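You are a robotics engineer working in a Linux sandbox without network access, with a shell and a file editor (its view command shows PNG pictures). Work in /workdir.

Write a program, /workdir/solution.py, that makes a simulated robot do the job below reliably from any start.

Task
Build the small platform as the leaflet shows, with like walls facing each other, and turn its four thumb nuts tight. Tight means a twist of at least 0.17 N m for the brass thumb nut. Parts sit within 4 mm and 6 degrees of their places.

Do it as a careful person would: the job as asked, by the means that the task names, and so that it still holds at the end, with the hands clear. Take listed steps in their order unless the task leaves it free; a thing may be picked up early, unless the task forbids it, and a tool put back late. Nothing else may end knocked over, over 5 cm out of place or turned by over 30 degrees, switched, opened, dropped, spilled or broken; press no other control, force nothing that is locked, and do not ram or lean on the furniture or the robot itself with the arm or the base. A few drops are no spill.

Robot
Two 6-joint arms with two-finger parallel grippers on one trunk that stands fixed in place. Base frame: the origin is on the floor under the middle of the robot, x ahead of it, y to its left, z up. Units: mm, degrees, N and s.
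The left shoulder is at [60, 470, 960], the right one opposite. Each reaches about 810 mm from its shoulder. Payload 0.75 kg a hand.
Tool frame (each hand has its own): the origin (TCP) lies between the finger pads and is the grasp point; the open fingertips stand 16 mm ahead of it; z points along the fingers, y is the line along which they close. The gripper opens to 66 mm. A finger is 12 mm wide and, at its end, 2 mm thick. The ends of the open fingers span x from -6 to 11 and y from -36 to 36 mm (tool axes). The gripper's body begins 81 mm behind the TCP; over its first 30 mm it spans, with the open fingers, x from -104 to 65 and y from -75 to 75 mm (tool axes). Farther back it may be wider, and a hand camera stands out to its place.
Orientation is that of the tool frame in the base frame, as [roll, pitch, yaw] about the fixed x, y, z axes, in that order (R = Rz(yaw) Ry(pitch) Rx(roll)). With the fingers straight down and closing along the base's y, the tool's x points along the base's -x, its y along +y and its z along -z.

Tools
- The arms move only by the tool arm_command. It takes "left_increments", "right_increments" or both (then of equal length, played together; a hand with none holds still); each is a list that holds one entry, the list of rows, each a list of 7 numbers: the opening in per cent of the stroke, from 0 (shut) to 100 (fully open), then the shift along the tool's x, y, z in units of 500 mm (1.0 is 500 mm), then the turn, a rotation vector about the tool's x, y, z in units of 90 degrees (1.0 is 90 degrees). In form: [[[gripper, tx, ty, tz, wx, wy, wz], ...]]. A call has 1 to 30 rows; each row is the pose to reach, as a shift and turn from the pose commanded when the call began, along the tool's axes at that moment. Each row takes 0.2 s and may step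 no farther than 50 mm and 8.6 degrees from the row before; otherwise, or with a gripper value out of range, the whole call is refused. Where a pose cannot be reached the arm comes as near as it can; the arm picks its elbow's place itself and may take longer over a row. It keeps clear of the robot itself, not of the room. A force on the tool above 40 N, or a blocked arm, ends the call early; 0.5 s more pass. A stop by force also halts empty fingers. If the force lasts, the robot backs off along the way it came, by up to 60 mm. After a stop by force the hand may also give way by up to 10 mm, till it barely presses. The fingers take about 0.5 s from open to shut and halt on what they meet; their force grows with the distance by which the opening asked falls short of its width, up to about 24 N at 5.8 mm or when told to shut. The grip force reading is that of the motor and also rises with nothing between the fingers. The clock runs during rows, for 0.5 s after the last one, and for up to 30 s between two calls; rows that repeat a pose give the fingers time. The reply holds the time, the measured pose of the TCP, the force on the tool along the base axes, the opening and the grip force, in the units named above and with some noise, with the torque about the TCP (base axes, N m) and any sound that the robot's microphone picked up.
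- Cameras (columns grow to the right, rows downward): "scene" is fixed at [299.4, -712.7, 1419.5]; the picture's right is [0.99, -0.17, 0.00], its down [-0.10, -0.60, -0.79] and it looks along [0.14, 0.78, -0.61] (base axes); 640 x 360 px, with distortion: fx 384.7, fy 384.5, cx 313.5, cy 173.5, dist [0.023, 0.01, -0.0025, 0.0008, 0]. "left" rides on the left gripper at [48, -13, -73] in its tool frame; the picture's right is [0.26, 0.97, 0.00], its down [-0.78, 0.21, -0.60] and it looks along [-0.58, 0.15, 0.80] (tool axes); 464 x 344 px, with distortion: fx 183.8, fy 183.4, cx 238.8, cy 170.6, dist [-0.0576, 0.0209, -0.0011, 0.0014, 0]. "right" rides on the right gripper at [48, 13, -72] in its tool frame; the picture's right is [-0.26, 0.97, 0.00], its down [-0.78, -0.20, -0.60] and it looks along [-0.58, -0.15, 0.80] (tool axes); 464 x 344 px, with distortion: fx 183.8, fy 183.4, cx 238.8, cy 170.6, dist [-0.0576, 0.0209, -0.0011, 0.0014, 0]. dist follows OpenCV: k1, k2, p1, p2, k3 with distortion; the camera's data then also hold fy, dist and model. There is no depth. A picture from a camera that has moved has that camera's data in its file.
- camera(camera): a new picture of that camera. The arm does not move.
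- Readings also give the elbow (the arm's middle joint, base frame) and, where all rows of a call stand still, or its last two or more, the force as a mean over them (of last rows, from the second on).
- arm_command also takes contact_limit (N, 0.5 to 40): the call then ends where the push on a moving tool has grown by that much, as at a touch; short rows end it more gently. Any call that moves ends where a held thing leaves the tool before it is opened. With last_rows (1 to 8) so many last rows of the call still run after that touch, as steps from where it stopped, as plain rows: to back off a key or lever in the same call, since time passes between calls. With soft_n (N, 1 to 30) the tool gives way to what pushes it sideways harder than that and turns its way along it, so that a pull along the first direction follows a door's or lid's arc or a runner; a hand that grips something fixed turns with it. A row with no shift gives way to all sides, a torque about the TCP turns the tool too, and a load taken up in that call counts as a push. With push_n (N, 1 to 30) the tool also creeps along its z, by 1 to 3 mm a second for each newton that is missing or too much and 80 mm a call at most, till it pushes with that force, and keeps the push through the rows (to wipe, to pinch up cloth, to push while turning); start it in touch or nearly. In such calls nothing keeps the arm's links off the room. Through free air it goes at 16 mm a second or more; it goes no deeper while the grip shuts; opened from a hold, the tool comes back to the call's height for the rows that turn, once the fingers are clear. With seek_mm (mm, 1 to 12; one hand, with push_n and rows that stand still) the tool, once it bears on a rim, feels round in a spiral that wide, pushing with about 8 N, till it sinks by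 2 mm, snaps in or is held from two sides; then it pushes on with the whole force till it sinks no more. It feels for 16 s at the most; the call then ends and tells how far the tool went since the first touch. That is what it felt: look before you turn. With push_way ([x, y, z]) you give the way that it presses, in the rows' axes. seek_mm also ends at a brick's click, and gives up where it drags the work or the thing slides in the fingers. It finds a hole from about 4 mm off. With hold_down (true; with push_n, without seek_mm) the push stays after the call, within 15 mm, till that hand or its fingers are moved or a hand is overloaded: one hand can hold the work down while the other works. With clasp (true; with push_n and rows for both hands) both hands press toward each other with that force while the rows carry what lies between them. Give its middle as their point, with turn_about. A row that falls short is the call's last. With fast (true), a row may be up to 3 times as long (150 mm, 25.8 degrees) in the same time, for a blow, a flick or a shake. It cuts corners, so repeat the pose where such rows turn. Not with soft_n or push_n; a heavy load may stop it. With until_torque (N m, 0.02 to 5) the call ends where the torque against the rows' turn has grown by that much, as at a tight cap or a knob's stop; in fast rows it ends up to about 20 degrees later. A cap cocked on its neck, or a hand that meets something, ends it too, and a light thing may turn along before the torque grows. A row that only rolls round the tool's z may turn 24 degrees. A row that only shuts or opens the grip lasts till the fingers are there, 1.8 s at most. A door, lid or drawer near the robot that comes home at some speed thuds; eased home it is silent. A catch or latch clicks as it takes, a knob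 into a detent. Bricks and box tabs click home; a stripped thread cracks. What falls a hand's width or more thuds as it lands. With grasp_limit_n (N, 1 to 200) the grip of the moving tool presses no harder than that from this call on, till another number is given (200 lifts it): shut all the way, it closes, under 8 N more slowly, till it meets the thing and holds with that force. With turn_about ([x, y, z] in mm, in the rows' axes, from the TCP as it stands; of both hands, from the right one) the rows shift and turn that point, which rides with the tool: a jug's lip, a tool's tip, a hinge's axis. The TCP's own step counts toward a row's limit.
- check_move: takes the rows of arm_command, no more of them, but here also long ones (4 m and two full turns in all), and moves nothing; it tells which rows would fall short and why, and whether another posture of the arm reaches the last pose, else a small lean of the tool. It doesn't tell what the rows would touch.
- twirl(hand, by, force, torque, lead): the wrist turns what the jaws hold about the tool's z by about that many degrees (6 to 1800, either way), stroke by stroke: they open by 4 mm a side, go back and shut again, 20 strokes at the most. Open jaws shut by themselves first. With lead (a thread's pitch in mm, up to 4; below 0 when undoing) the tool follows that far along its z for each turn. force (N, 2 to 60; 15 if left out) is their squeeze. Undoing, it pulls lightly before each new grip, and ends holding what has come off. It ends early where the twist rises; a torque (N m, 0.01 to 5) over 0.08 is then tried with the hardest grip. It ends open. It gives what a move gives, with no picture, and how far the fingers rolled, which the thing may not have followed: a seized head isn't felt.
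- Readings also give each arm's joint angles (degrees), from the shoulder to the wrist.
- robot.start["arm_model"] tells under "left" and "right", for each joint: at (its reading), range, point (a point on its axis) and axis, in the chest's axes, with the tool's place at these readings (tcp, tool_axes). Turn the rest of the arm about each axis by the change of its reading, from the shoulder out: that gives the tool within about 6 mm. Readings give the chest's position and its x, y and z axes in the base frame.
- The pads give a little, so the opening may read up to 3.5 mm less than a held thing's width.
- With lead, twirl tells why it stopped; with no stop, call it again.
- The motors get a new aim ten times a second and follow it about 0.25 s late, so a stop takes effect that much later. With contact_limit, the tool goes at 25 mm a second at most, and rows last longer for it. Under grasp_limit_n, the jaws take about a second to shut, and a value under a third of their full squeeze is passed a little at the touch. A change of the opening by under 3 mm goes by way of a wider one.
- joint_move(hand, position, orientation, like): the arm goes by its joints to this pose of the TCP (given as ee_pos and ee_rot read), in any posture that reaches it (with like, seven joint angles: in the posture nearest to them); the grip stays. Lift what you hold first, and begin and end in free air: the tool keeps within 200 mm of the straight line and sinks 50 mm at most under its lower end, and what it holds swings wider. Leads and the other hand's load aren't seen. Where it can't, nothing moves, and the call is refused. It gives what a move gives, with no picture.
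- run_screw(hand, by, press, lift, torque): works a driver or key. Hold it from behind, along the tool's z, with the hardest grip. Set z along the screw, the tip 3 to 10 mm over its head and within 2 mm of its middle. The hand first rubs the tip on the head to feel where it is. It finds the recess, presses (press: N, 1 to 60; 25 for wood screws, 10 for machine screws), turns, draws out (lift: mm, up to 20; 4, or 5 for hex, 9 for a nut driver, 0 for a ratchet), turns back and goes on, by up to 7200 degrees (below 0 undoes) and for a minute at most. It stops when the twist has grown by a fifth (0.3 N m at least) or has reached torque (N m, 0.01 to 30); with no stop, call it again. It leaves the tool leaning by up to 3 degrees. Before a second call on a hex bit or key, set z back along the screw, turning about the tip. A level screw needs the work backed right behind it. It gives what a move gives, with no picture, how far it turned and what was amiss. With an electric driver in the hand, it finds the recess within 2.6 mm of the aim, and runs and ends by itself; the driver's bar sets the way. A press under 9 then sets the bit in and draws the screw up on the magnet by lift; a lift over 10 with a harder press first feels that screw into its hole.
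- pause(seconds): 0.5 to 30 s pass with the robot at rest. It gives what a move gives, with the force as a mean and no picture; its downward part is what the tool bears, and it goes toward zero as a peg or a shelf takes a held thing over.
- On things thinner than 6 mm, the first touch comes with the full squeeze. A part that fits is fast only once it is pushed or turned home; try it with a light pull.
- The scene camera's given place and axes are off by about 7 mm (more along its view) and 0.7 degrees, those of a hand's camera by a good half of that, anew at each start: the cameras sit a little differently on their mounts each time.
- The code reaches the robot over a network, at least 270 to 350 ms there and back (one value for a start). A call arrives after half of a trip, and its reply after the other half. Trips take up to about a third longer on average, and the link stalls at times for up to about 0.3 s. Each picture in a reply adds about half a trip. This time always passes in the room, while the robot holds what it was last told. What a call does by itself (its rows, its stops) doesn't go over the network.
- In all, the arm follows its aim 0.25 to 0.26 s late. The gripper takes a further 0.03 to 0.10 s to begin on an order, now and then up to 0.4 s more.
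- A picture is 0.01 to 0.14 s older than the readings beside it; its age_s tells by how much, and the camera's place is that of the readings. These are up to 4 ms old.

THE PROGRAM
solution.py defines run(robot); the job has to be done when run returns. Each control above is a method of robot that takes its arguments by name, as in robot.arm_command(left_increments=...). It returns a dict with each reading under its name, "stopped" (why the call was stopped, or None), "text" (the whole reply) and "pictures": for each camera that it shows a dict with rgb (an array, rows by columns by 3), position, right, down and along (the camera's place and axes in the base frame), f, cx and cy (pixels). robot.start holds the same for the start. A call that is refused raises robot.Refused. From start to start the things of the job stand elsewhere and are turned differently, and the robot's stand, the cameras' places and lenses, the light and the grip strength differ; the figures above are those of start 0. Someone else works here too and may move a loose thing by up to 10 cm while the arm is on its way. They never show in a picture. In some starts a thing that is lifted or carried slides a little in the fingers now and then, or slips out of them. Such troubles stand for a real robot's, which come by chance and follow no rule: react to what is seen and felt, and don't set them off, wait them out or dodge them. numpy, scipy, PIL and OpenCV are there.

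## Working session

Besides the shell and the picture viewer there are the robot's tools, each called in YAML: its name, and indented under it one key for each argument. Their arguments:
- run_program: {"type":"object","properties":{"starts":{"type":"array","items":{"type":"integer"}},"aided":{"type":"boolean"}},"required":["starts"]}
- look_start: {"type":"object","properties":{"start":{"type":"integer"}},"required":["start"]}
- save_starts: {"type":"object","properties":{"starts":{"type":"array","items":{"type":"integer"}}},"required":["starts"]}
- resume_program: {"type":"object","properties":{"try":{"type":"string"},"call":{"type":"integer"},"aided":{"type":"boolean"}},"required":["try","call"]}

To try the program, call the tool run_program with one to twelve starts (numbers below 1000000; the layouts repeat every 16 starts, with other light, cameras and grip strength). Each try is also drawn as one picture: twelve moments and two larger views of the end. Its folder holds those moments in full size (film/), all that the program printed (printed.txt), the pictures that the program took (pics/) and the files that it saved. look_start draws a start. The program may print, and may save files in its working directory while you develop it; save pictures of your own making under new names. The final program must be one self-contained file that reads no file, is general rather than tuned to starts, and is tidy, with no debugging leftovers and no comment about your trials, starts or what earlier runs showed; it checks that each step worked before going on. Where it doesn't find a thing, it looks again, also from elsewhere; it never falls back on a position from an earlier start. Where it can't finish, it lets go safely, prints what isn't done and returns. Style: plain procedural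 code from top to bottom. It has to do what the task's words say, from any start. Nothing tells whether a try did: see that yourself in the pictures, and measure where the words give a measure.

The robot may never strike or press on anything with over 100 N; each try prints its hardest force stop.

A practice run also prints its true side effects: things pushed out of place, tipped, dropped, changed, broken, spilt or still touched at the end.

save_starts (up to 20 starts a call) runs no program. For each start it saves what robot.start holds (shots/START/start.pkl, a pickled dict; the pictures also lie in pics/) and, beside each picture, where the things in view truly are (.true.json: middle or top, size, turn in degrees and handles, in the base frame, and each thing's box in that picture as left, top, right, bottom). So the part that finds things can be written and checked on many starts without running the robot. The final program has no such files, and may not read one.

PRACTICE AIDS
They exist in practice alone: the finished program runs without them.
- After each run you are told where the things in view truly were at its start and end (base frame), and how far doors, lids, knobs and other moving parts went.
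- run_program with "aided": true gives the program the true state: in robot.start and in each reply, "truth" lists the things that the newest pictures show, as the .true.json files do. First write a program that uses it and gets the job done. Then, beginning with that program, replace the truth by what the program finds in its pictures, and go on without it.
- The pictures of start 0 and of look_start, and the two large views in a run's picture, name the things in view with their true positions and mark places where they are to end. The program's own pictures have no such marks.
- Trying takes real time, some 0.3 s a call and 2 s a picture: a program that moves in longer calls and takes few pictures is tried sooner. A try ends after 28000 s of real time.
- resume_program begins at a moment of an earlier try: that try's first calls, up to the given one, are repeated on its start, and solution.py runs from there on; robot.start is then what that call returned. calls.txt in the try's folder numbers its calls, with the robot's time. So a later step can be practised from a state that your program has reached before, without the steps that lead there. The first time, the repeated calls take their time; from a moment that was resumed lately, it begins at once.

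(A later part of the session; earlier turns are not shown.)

run_program:
  starts: [81,83,85,86,90,91,92,100]
  aided: true

```text
start 81: the program ran to its end; ended at 2733 s after 1377 calls; force stops 0; side effects: none; picture: runs/035_start81/film.png
truly, at the start (base frame, mm): platform base middle [498.0, -3.0, 805.0], turned 142.0 degrees; slotted post middle [288.0, -148.0, 790.0], turned -106.0 degrees; slotted post middle [389.0, -251.0, 790.0], turned 4.0 degrees; slotted post middle [439.0, -168.0, 790.0], turned -29.0 degrees; slotted post middle [459.0, -223.0, 790.0], turned -137.0 degrees; white wall panel middle [500.0, 317.0, 795.0], turned -9.0 degrees; black wall panel middle [494.0, 277.0, 795.0], turned -9.0 degrees; black wall panel middle [481.0, 198.0, 795.0], turned -9.0 degrees; white wall panel middle [488.0, 238.0, 795.0], turned -9.0 degrees; top plate middle [467.0, -384.0, 759.0], turned -76.0 degrees; brass thumb nut middle [295.0, 294.0, 748.0], turned -32.0 degrees; brass thumb nut middle [302.0, 88.0, 748.0], turned 166.0 degrees; brass thumb nut middle [293.0, -310.0, 748.0], turned -9.0 degrees; brass thumb nut middle [556.0, -199.0, 748.0], turned -97.0 degrees; panel rack middle [491.0, 258.0, 755.0], turned -99.0 degrees
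truly, at the end (base frame, mm): platform base middle [324.0, 55.0, 805.0], turned -179.0 degrees; slotted post middle [390.0, 124.0, 800.0], turned -89.0 degrees; slotted post middle [259.0, -14.0, 800.0], turned 92.0 degrees; slotted post middle [256.0, 120.0, 800.0], turned 91.0 degrees; slotted post middle [393.0, -11.0, 800.0], turned -179.0 degrees; white wall panel middle [324.0, 122.0, 801.0], turned 1.0 degrees; black wall panel middle [257.0, 53.0, 801.0], turned -89.0 degrees; black wall panel middle [392.0, 56.0, 801.0], turned -89.0 degrees; white wall panel middle [326.0, -13.0, 801.0], turned 1.0 degrees; top plate middle [325.0, 56.0, 853.0], turned 1.0 degrees; brass thumb nut middle [255.0, 121.0, 864.0], turned -99.0 degrees; brass thumb nut middle [390.0, 124.0, 864.0], turned 125.0 degrees; brass thumb nut middle [258.0, -14.0, 864.0], turned 33.0 degrees; brass thumb nut middle [393.0, -11.0, 864.0], turned -41.0 degrees; plate rest middle [467.0, -384.0, 748.0], turned -76.0 degrees; panel rack middle [491.0, 258.0, 755.0], turned -99.0 degrees
Setback: practice drop.
Setback: practice drop.
Setback: practice drop.
Done. Twist on the nuts, N m: 0.28, 0.31, 0.29, 0.30

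start 83: the program ran to its end; ended at 2914 s after 1502 calls; force stops 0; side effects: none; picture: runs/035_start83/film.png
truly, at the start (base frame, mm): platform base middle [468.0, 16.0, 805.0], turned -94.0 degrees; slotted post middle [531.0, -173.0, 790.0], turned 3.0 degrees; slotted post middle [487.0, -117.0, 790.0], turned 44.0 degrees; slotted post middle [350.0, -306.0, 790.0], turned -78.0 degrees; slotted post middle [283.0, -86.0, 790.0], turned -30.0 degrees; white wall panel middle [407.0, 288.0, 795.0], turned -1.0 degrees; black wall panel middle [407.0, 248.0, 795.0], turned -1.0 degrees; black wall panel middle [406.0, 168.0, 795.0], turned -1.0 degrees; white wall panel middle [406.0, 208.0, 795.0], turned -1.0 degrees; top plate middle [570.0, -403.0, 759.0], turned -102.0 degrees; brass thumb nut middle [318.0, 55.0, 748.0], turned 41.0 degrees; brass thumb nut middle [526.0, 153.0, 748.0], turned -131.0 degrees; brass thumb nut middle [640.0, -161.0, 748.0], turned 88.0 degrees; brass thumb nut middle [591.0, -193.0, 748.0], turned 31.0 degrees; panel rack middle [407.0, 228.0, 755.0], turned -91.0 degrees; plate rest middle [570.0, -403.0, 748.0], turned -102.0 degrees
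truly, at the end (base frame, mm): platform base middle [343.0, 22.0, 805.0], turned -25.0 degrees; slotted post middle [254.0, -11.0, 800.0], turned -24.0 degrees; slotted post middle [433.0, 55.0, 800.0], turned -24.0 degrees; slotted post middle [377.0, -67.0, 800.0], turned -23.0 degrees; slotted post middle [310.0, 112.0, 800.0], turned -24.0 degrees; white wall panel middle [372.0, 83.0, 801.0], turned -24.0 degrees; black wall panel middle [405.0, -6.0, 801.0], turned -115.0 degrees; black wall panel middle [282.0, 51.0, 801.0], turned -115.0 degrees; white wall panel middle [315.0, -39.0, 801.0], turned -25.0 degrees; top plate middle [343.0, 22.0, 853.0], turned -25.0 degrees; brass thumb nut middle [310.0, 112.0, 864.0], turned 15.0 degrees; brass thumb nut middle [433.0, 56.0, 864.0], turned -124.0 degrees; brass thumb nut middle [377.0, -67.0, 864.0], turned 72.0 degrees; brass thumb nut middle [254.0, -11.0, 864.0], turned 32.0 degrees; panel rack middle [407.0, 228.0, 755.0], turned -91.0 degrees; plate rest middle [570.0, -403.0, 748.0], turned -102.0 degrees
Setback: practice drop.
Setback: practice drop.
Setback: practice drop.
Setback: practice drop.
Done. Twist on the nuts, N m: 0.25, 0.24, 0.24, 0.24

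start 85: the program ran to its end; ended at 3029 s after 1476 calls; force stops 0; side effects: none; picture: runs/035_start85/film.png
truly, at the start (base frame, mm): platform base middle [554.0, 116.0, 805.0], turned 102.0 degrees; slotted post middle [380.0, -201.0, 790.0], turned -172.0 degrees; slotted post middle [395.0, -142.0, 790.0], turned -93.0 degrees; slotted post middle [315.0, -161.0, 790.0], turned -97.0 degrees; slotted post middle [299.0, 102.0, 790.0], turned 28.0 degrees; white wall panel middle [490.0, 402.0, 795.0], turned -13.0 degrees; black wall panel middle [481.0, 363.0, 795.0], turned -13.0 degrees; black wall panel middle [463.0, 285.0, 795.0], turned -13.0 degrees; white wall panel middle [472.0, 324.0, 795.0], turned -13.0 degrees; top plate middle [395.0, -335.0, 759.0], turned -107.0 degrees; brass thumb nut middle [370.0, 221.0, 748.0], turned -25.0 degrees; brass thumb nut middle [359.0, 380.0, 748.0], turned -175.0 degrees; brass thumb nut middle [502.0, -35.0, 748.0], turned -69.0 degrees; brass thumb nut middle [417.0, -91.0, 748.0], turned -3.0 degrees; panel rack middle [477.0, 344.0, 755.0], turned -103.0 degrees
truly, at the end (base frame, mm): platform base middle [349.0, 28.0, 805.0], turned 67.0 degrees; slotted post middle [385.0, -61.0, 800.0], turned -111.0 degrees; slotted post middle [438.0, 63.0, 800.0], turned -23.0 degrees; slotted post middle [313.0, 116.0, 800.0], turned -23.0 degrees; white wall panel middle [375.0, 89.0, 801.0], turned -23.0 degrees; black wall panel middle [411.0, 1.0, 801.0], turned -113.0 degrees; white wall panel middle [323.0, -35.0, 801.0], turned -23.0 degrees; top plate middle [349.0, 28.0, 853.0], turned -23.0 degrees; brass thumb nut middle [437.0, 64.0, 864.0], turned -43.0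 degrees; brass thumb nut middle [313.0, 116.0, 864.0], turned 147.0 degrees; brass thumb nut middle [385.0, -61.0, 864.0], turned -106.0 degrees; brass thumb nut middle [260.0, -8.0, 864.0], turned -117.0 degrees; plate rest middle [395.0, -335.0, 748.0], turned -107.0 degrees; panel rack middle [477.0, 344.0, 755.0], turned -103.0 degrees
Setback: practice drop.
Setback: practice drop.
Setback: practice drop.
Setback: practice drop.
Done. Twist on the nuts, N m: 0.36, 0.39, 0.35, 0.31

start 86: the program ran to its end; ended at 2649 s after 1192 calls; force stops 0; side effects: none; picture: runs/035_start86/film.png
truly, at the start (base frame, mm): platform base middle [496.0, 74.0, 805.0], turned -93.0 degrees; slotted post middle [583.0, -118.0, 790.0], turned -43.0 degrees; slotted post middle [463.0, -148.0, 790.0], turned -101.0 degrees; slotted post middle [457.0, 272.0, 790.0], turned 50.0 degrees; slotted post middle [318.0, -38.0, 790.0], turned -111.0 degrees; white wall panel middle [587.0, 365.0, 795.0], turned -4.0 degrees; black wall panel middle [584.0, 326.0, 795.0], turned -4.0 degrees; black wall panel middle [579.0, 246.0, 795.0], turned -4.0 degrees; white wall panel middle [582.0, 286.0, 795.0], turned -4.0 degrees; top plate middle [468.0, -317.0, 759.0], turned -66.0 degrees; brass thumb nut middle [471.0, 375.0, 748.0], turned -131.0 degrees; brass thumb nut middle [401.0, 473.0, 748.0], turned -140.0 degrees; brass thumb nut middle [315.0, 18.0, 748.0], turned -22.0 degrees; brass thumb nut middle [638.0, -31.0, 748.0], turned -75.0 degrees; panel rack middle [583.0, 306.0, 755.0], turned -94.0 degrees; plate rest middle [468.0, -317.0, 748.0], turned -66.0 degrees
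truly, at the end (base frame, mm): platform base middle [396.0, 23.0, 805.0], turned -99.0 degrees; slotted post middle [341.0, 99.0, 800.0], turned -9.0 degrees; slotted post middle [452.0, -55.0, 800.0], turned 82.0 degrees; slotted post middle [474.0, 78.0, 800.0], turned -8.0 degrees; slotted post middle [319.0, -34.0, 800.0], turned -100.0 degrees; white wall panel middle [386.0, -45.0, 801.0], turned -9.0 degrees; black wall panel middle [463.0, 11.0, 801.0], turned -99.0 degrees; black wall panel middle [330.0, 33.0, 801.0], turned -99.0 degrees; white wall panel middle [407.0, 89.0, 801.0], turned -9.0 degrees; top plate middle [397.0, 22.0, 853.0], turned -9.0 degrees; brass thumb nut middle [319.0, -33.0, 870.0], turned 138.0 degrees; plate rest middle [468.0, -317.0, 748.0], turned -66.0 degrees; panel rack middle [583.0, 306.0, 755.0], turned -94.0 degrees
Setback: practice drop.
Setback: practice drop.
Setback: practice drop.
Setback: practice drop.
Setback: practice drop.
Setback: no nut is to be had for the next step.
Setback: no nut is to be had for the next step.
Setback: no nut is to be had for the next step.
Setback: no nut is to be had for the next step.
Setback: no nut is to be had for the next step.
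Setback: no nut is to be had for the next step.
Setback: no nut is to be had for the next step.
Not done: nuts to set: 1, nuts to tighten: 4

start 90: the program ran to its end; ended at 1954 s after 928 calls; force stops 0; side effects: none; picture: runs/035_start90/film.png
truly, at the start (base frame, mm): platform base middle [471.0, 108.0, 805.0], turned -89.0 degrees; slotted post middle [313.0, -75.0, 790.0], turned 133.0 degrees; slotted post middle [451.0, -62.0, 790.0], turned 59.0 degrees; slotted post middle [629.0, 73.0, 790.0], turned 163.0 degrees; slotted post middle [400.0, -112.0, 790.0], turned -129.0 degrees; white wall panel middle [412.0, 441.0, 795.0], turned 1.0 degrees; black wall panel middle [413.0, 401.0, 795.0], turned 1.0 degrees; black wall panel middle [415.0, 321.0, 795.0], turned 1.0 degrees; white wall panel middle [414.0, 361.0, 795.0], turned 1.0 degrees; top plate middle [536.0, -292.0, 759.0], turned -95.0 degrees; brass thumb nut middle [309.0, 187.0, 748.0], turned 164.0 degrees; brass thumb nut middle [578.0, 281.0, 748.0], turned 46.0 degrees; brass thumb nut middle [559.0, -25.0, 748.0], turned -108.0 degrees; brass thumb nut middle [333.0, -184.0, 748.0], turned 119.0 degrees; panel rack middle [413.0, 381.0, 755.0], turned -89.0 degrees
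truly, at the end (base frame, mm): platform base middle [348.0, 63.0, 805.0], turned -113.0 degrees; slotted post middle [312.0, 152.0, 800.0], turned 158.0 degrees; slotted post middle [260.0, 27.0, 800.0], turned 68.0 degrees; white wall panel middle [375.0, 126.0, 801.0], turned -23.0 degrees; black wall panel middle [287.0, 89.0, 801.0], turned -113.0 degrees; top plate middle [349.0, 63.0, 853.0], turned -23.0 degrees; brass thumb nut middle [551.0, 281.0, 752.0], turned -21.0 degrees; brass thumb nut middle [385.0, -25.0, 870.0], turned -79.0 degrees; panel rack middle [413.0, 381.0, 755.0], turned -89.0 degrees; plate rest middle [536.0, -292.0, 748.0], turned -95.0 degrees
Setback: practice drop.
Setback: practice drop.
Setback: no nut is to be had for the next step.
Setback: no nut is to be had for the next step.
Setback: no nut is to be had for the next step.
Setback: no nut is to be had for the next step.
Setback: no nut is to be had for the next step.
Setback: no nut is to be had for the next step.
Setback: no nut is to be had for the next step.
Not done: nuts to set: 1, nuts to tighten: 4

start 91: the program ran to its end; ended at 2694 s after 1278 calls; force stops 0; side effects: none; picture: runs/035_start91/film.png
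truly, at the start (base frame, mm): platform base middle [365.0, 150.0, 805.0], turned -3.0 degrees; slotted post middle [426.0, -137.0, 790.0], turned 134.0 degrees; slotted post middle [511.0, 40.0, 790.0], turned -24.0 degrees; slotted post middle [390.0, -74.0, 790.0], turned 32.0 degrees; white wall panel middle [516.0, 406.0, 795.0], turned -3.0 degrees; black wall panel middle [514.0, 367.0, 795.0], turned -3.0 degrees; black wall panel middle [510.0, 287.0, 795.0], turned -3.0 degrees; white wall panel middle [512.0, 327.0, 795.0], turned -3.0 degrees; top plate middle [401.0, -318.0, 759.0], turned -109.0 degrees; brass thumb nut middle [288.0, 468.0, 748.0], turned 168.0 degrees; brass thumb nut middle [513.0, 520.0, 748.0], turned 52.0 degrees; brass thumb nut middle [317.0, 3.0, 748.0], turned -10.0 degrees; brass thumb nut middle [368.0, 7.0, 748.0], turned -114.0 degrees; panel rack middle [513.0, 347.0, 755.0], turned -93.0 degrees
truly, at the end (base frame, mm): platform base middle [362.0, 158.0, 805.0], turned -2.0 degrees; slotted post middle [293.0, 93.0, 800.0], turned 179.0 degrees; slotted post middle [297.0, 228.0, 800.0], turned 88.0 degrees; slotted post middle [432.0, 223.0, 800.0], turned -92.0 degrees; slotted post middle [428.0, 89.0, 800.0], turned 0.0 degrees; white wall panel middle [360.0, 90.0, 801.0], turned -2.0 degrees; black wall panel middle [430.0, 155.0, 801.0], turned -92.0 degrees; black wall panel middle [296.0, 159.0, 801.0], turned -92.0 degrees; white wall panel middle [365.0, 225.0, 801.0], turned -2.0 degrees; top plate middle [363.0, 159.0, 853.0], turned 178.0 degrees; brass thumb nut middle [428.0, 89.0, 864.0], turned 36.0 degrees; brass thumb nut middle [297.0, 228.0, 864.0], turned -35.0 degrees; brass thumb nut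 middle [432.0, 223.0, 864.0], turned 16.0 degrees; brass thumb nut middle [293.0, 93.0, 864.0], turned 156.0 degrees; plate rest middle [401.0, -318.0, 748.0], turned -109.0 degrees; panel rack middle [513.0, 347.0, 755.0], turned -93.0 degrees
Setback: practice drop.
Setback: practice drop.
Setback: practice drop.
Done. Twist on the nuts, N m: 0.35, 0.24, 0.36, 0.37

start 92: the program ran to its end; ended at 3196 s after 1558 calls; force stops 0; side effects: none; picture: runs/035_start92/film.png
truly, at the start (base frame, mm): platform base middle [490.0, 90.0, 805.0], turned -88.0 degrees; slotted post middle [513.0, -73.0, 790.0], turned -133.0 degrees; slotted post middle [385.0, -63.0, 790.0], turned 176.0 degrees; slotted post middle [365.0, 251.0, 790.0], turned -143.0 degrees; slotted post middle [677.0, -118.0, 790.0], turned 0.0 degrees; white wall panel middle [549.0, 390.0, 795.0], turned 16.0 degrees; black wall panel middle [560.0, 352.0, 795.0], turned 16.0 degrees; black wall panel middle [582.0, 275.0, 795.0], turned 16.0 degrees; white wall panel middle [571.0, 314.0, 795.0], turned 16.0 degrees; top plate middle [496.0, -273.0, 759.0], turned -118.0 degrees; brass thumb nut middle [454.0, 281.0, 748.0], turned 102.0 degrees; brass thumb nut middle [496.0, 505.0, 748.0], turned -111.0 degrees; brass thumb nut middle [452.0, -129.0, 748.0], turned -141.0 degrees; brass thumb nut middle [643.0, 47.0, 748.0], turned 114.0 degrees; plate rest middle [496.0, -273.0, 748.0], turned -118.0 degrees; panel rack middle [565.0, 333.0, 755.0], turned -74.0 degrees
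truly, at the end (base frame, mm): platform base middle [379.0, 18.0, 805.0], turned -108.0 degrees; slotted post middle [423.0, -67.0, 800.0], turned -107.0 degrees; slotted post middle [294.0, -25.0, 800.0], turned 162.0 degrees; slotted post middle [465.0, 61.0, 800.0], turned 162.0 degrees; slotted post middle [337.0, 103.0, 800.0], turned 72.0 degrees; white wall panel middle [359.0, -46.0, 801.0], turned -18.0 degrees; black wall panel middle [444.0, -2.0, 801.0], turned -109.0 degrees; black wall panel middle [316.0, 40.0, 801.0], turned -108.0 degrees; white wall panel middle [400.0, 83.0, 801.0], turned -18.0 degrees; top plate middle [380.0, 17.0, 853.0], turned -18.0 degrees; brass thumb nut middle [464.0, 61.0, 864.0], turned 67.0 degrees; brass thumb nut middle [294.0, -25.0, 864.0], turned 64.0 degrees; brass thumb nut middle [423.0, -67.0, 864.0], turned -87.0 degrees; brass thumb nut middle [336.0, 103.0, 864.0], turned -117.0 degrees; plate rest middle [496.0, -273.0, 748.0], turned -118.0 degrees; panel rack middle [565.0, 333.0, 755.0], turned -74.0 degrees
Setback: practice drop.
Setback: practice drop.
Setback: the right arm was stopped: stopped in row 9 (right hand): the held thing left the tool; the commanded pose is now the measured one.
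Setback: practice drop.
Setback: practice drop.
Done. Twist on the nuts, N m: 0.35, 0.36, 0.36, 0.33

start 100: the program ran to its end; ended at 3452 s after 1660 calls; force stops 0; side effects: none; picture: runs/035_start100/film.png
truly, at the start (base frame, mm): platform base middle [553.0, 23.0, 805.0], turned 24.0 degrees; slotted post middle [461.0, -166.0, 790.0], turned 40.0 degrees; slotted post middle [636.0, -173.0, 790.0], turned 15.0 degrees; slotted post middle [392.0, -8.0, 790.0], turned -132.0 degrees; slotted post middle [767.0, -235.0, 790.0], turned -83.0 degrees; white wall panel middle [555.0, 324.0, 795.0], turned -14.0 degrees; black wall panel middle [545.0, 285.0, 795.0], turned -14.0 degrees; black wall panel middle [526.0, 207.0, 795.0], turned -14.0 degrees; white wall panel middle [536.0, 246.0, 795.0], turned -14.0 degrees; top plate middle [405.0, -382.0, 759.0], turned -62.0 degrees; brass thumb nut middle [419.0, 222.0, 748.0], turned -162.0 degrees; brass thumb nut middle [354.0, 226.0, 748.0], turned 55.0 degrees; brass thumb nut middle [331.0, 125.0, 748.0], turned -174.0 degrees; brass thumb nut middle [367.0, 68.0, 748.0], turned 73.0 degrees; plate rest middle [405.0, -382.0, 748.0], turned -62.0 degrees; panel rack middle [541.0, 266.0, 755.0], turned -104.0 degrees
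truly, at the end (base frame, mm): platform base middle [372.0, 9.0, 805.0], turned 84.0 degrees; slotted post middle [299.0, -52.0, 800.0], turned 84.0 degrees; slotted post middle [312.0, 83.0, 800.0], turned -95.0 degrees; slotted post middle [446.0, 69.0, 800.0], turned -96.0 degrees; slotted post middle [433.0, -65.0, 800.0], turned -95.0 degrees; white wall panel middle [365.0, -59.0, 801.0], turned -6.0 degrees; black wall panel middle [306.0, 15.0, 801.0], turned -96.0 degrees; black wall panel middle [439.0, 1.0, 801.0], turned -96.0 degrees; white wall panel middle [379.0, 77.0, 801.0], turned -6.0 degrees; top plate middle [372.0, 8.0, 853.0], turned -6.0 degrees; brass thumb nut middle [446.0, 69.0, 864.0], turned 77.0 degrees; brass thumb nut middle [298.0, -52.0, 864.0], turned -47.0 degrees; brass thumb nut middle [312.0, 83.0, 864.0], turned 84.0 degrees; brass thumb nut middle [433.0, -65.0, 864.0], turned 1.0 degrees; plate rest middle [405.0, -382.0, 748.0], turned -62.0 degrees; panel rack middle [541.0, 266.0, 755.0], turned -104.0 degrees
Setback: the nut is not in the fingers.
Setback: practice drop.
Setback: practice drop.
Setback: the right arm was stopped: stopped in row 8 (right hand): the held thing left the tool; the commanded pose is now the measured one.
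Setback: practice drop.
Done. Twist on the nuts, N m: 0.33, 0.34, 0.32, 0.32
```

```bash
cd /workdir; cp -r src src_035; ls; wc -l src/*; cat dev/build.sh; cat dev/dbg.py; cat dev/x23.py; cat dev/lg.sh
```

```text
dev
pics
runs
shots
solution.py
src
src_029
src_032
src_033
src_035
src_ctx2
src_ctx5
src_ctx6
src_ctx7
start0
v
   175 src/p1_geometry.py
   144 src/p2_motion.py
   350 src/p3_vision.py
   195 src/p4_finding.py
   368 src/p5_room.py
   282 src/p6_handling.py
   131 src/p7_seating.py
   320 src/p8_plan.py
   248 src/p9_job.py
  2213 total
#!/bin/sh
# build.sh [dev files...]
cd /workdir && cat src/p[0-9]*.py "$@" > solution.py && python3 -c "import ast;ast.parse(open('solution.py').read())" && wc -l solution.py
# ---- dev hooks
import pickle, time, traceback, sys
np.set_printoptions(precision=2,suppress=True,linewidth=220)
class Spy:
    def __init__(s,robot):
        s.r=robot; s.start=robot.start; s.Refused=robot.Refused; s.n=0; s.t=robot.start.get('t',0); s.last={k:v for k,v in robot.start.items() if k not in('pictures','truth')}
        s.f=open('log.pkl','wb'); s.txt=open('log.txt','w'); s.truth=robot.start.get('truth',[]); s.truths=[s.truth]; s.tag=None
    def __getattr__(s,name):
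        def f(**kw):
            r=getattr(s.r,name)(**kw); s.n+=1
            if 't' in r: s.t=r['t']; s.last={k:v for k,v in r.items() if k not in('pictures','truth')}
            if name=='camera' and 'truth' in r: s.truth=r['truth']; s.truths.append(s.truth)
            if r.get('stopped'): log('STOPPED',name,r['stopped'])
            for l in r['text'].split('\n'):
                if not l.startswith(('left','right','chest','t:','taken','stops so far')): log('TEXT',l)
            rr=dict(r); rr['pictures']={c:{k:v for k,v in p.items() if k!='rgb'} for c,p in r.get('pictures',{}).items()}
            pickle.dump(dict(n=s.n,name=name,kw=kw,r=rr,tag=s.tag),s.f); s.f.flush()
            return r
        return f
SPY=[]
def log(*a):
    if SPY: print('[%d %.0fs]'%(SPY[0].n,SPY[0].t),*a,file=SPY[0].txt,flush=True)
    else: print(*a)
def P(T): return '%s rv%s'%(T[:3,3].round(1),(to_rotvec(T)/DEG).round(1))
def draw(shot,things,others=None,sc=2,gam=.7):
    im=(255*(shot['rgb'][...,::-1]/255.)**gam).astype(np.uint8)
    im=cv2.resize(im,None,fx=sc,fy=sc,interpolation=cv2.INTER_CUBIC)
    for c in cv2.findContours(shot['free'].astype(np.uint8),cv2.RETR_LIST,cv2.CHAIN_APPROX_SIMPLE)[0]: cv2.polylines(im,[(c*sc).astype(np.int32)],True,(255,100,0))
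    for t in things:
        if t['edges'] is None: continue
        p,_=seen_edges(shot,t,things if others is None else others)
        for u in project(shot,apply(t['T'],p)): cv2.circle(im,tuple(int(x) for x in((u+.5)*sc-.5)*16),12 if sc>1.2 else 6,(0,255,0),-1,16,4)
    return im
main=run
def run(robot):
    SPY.append(Spy(robot)); t0=time.process_time()
    try: main(SPY[0])
    except Exception:
        log(traceback.format_exc()); print('CRASH',traceback.format_exc().strip().split('\n')[-1])
    log('END cpu %.0f'%(time.process_time()-t0))
def checkpoint(world,name):
    w=dict(world); w['arms']=[{k:v for k,v in a.items() if k!='robot'} for a in world['arms']]
    w['things']=world['things']; pickle.dump(w,open('ck_%04d_%s.pkl'%(SPY[0].n,name),'wb')); log('CHECKPOINT',name)
def restore(robot,blob):
    w=pickle.loads(blob); w.setdefault('pulls',1); w['surveyed']=True
    for a in w['arms']: a['robot']=robot; a.setdefault('barred',[])
    for t in w['things']: t['edges']=EDGES.get(t['kind']); t['size']=SIZE.get(t['kind'])
    return w
def new_world_dev(robot):
    world={'arms':[new_arm(robot,n) for n in('left','right')],'things':[],'far edge':np.full(GRID.shape[1],900.)}
    for a in world['arms']: relax(a)
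    return world
def snap(shot,things,others):
    if SPY:
        snap.k=getattr(snap,'k',0)+1
        cv2.imwrite('snap_%04d_%03d.jpg'%(SPY[0].n,snap.k),draw(shot,things,[o for o in others if not(len(things)==1 and o is things[0])]))
def truth_of(robot,name):
    robot.camera(camera='scene'); return [(t['centre'],t['yaw'],t['tilt']) for t in robot.truth if name in t['name']]
def resumed(robot):
    w=restore(robot,BLOB); return w
def true_place(thing):
    if not SPY: return ''
    key={'post':'post','panel':'wall','plate':'top plate','nut':'nut','base':'platform base'}[thing['kind']]
    c=[t for t in SPY[0].truth if key in t['name']]
    if not c: return 'T?'
    m=middle_of(thing); t=min(c,key=lambda t:np.linalg.norm(m-t['centre'])); d=m-t['centre']
    return 'T(%.1f %.1f %.1f y%d t%d)'%(d[0],d[1],d[2] if key!='platform base' else 0,t['yaw'],t['tilt'])
# whole job with self-made drops
_carry=carry_over; _pick=pick; STATE={'count':{},'plan':None,'fresh':False}
def pick(world,arm,part,T,number):
    _pick(world,arm,part,T,number); k=part['kind']; STATE['count'][k]=STATE['count'].get(k,0)+1; STATE['fresh']=True
def carry_over(world,arm,T,height):
    if STATE['plan'] is None:
        rng=STATE['rng']=np.random.default_rng(int(world['base']['T'][0,3]*100))
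        STATE['plan']={'post':2,'nut':2,'plate':1}
    k=arm['held']['kind']; rng=STATE['rng']
    if STATE['fresh'] and STATE['plan'].get(k) and arm['held']['home'][2,2]>.9 and arm['held']['home'][0,3]>world['near edge'][165]+130 and rng.uniform()<.6:
        STATE['plan'][k]-=1
        STATE['fresh']=False
        h=rng.uniform(10,100); T0=raised(arm,tool_at(arm),h); way=turn(Z,rng.uniform(0,6.3))@X
        T1=twisted(T0,np.r_[0,0,0,way*rng.uniform(2,25 if k=='plate' else 10)*DEG]); log('===== DROP',k,round(h+35),P(arm['held']['home']))
        move(arm,T1 if reachable(arm,T1) else T0); open_to(arm,GRIPS[k][3]); open_to(arm,0)
        SPY[0].camera(camera='scene'); log('  truth',[(t['centre'],t['tilt']) for t in SPY[0].truth if {'plate':'top plate'}.get(k,k) in t['name']])
        raise Trouble('practice drop')
    STATE['fresh']=False
    return _carry(world,arm,T,height)
_plan_shift=plan_shift
def plan_shift(world,part,users,track):
    if toppled(part) and not part.get('shifts') and int(part['T'][0,3])%3==0 and plan_fetch(world,part): return None
    return _plan_shift(world,part,users,track)
_look_again=look_again
def look_again(world):
    _look_again(world); log('MISSING',missing(world))
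    STATE['lost']=STATE.get('lost',0)+1 if missing(world) else 0
    if STATE['lost']>1: raise RuntimeError('practice ends: part lost')
#!/bin/sh
# lg.sh run from to
awk -v a=$2 -v b=$3 '{n=substr($1,2)+0} n>=a && n<=b' /workdir/runs/$1/log.txt | grep -v -E "CHECKPOINT|nudge|awkward${4:+|$4}" | sed 's/np.float64//g; s/  */ /g; s/\[ /[/g; s/ \]/]/g; s/ [0-9]*s\]/]/' | cut -c1-170
```

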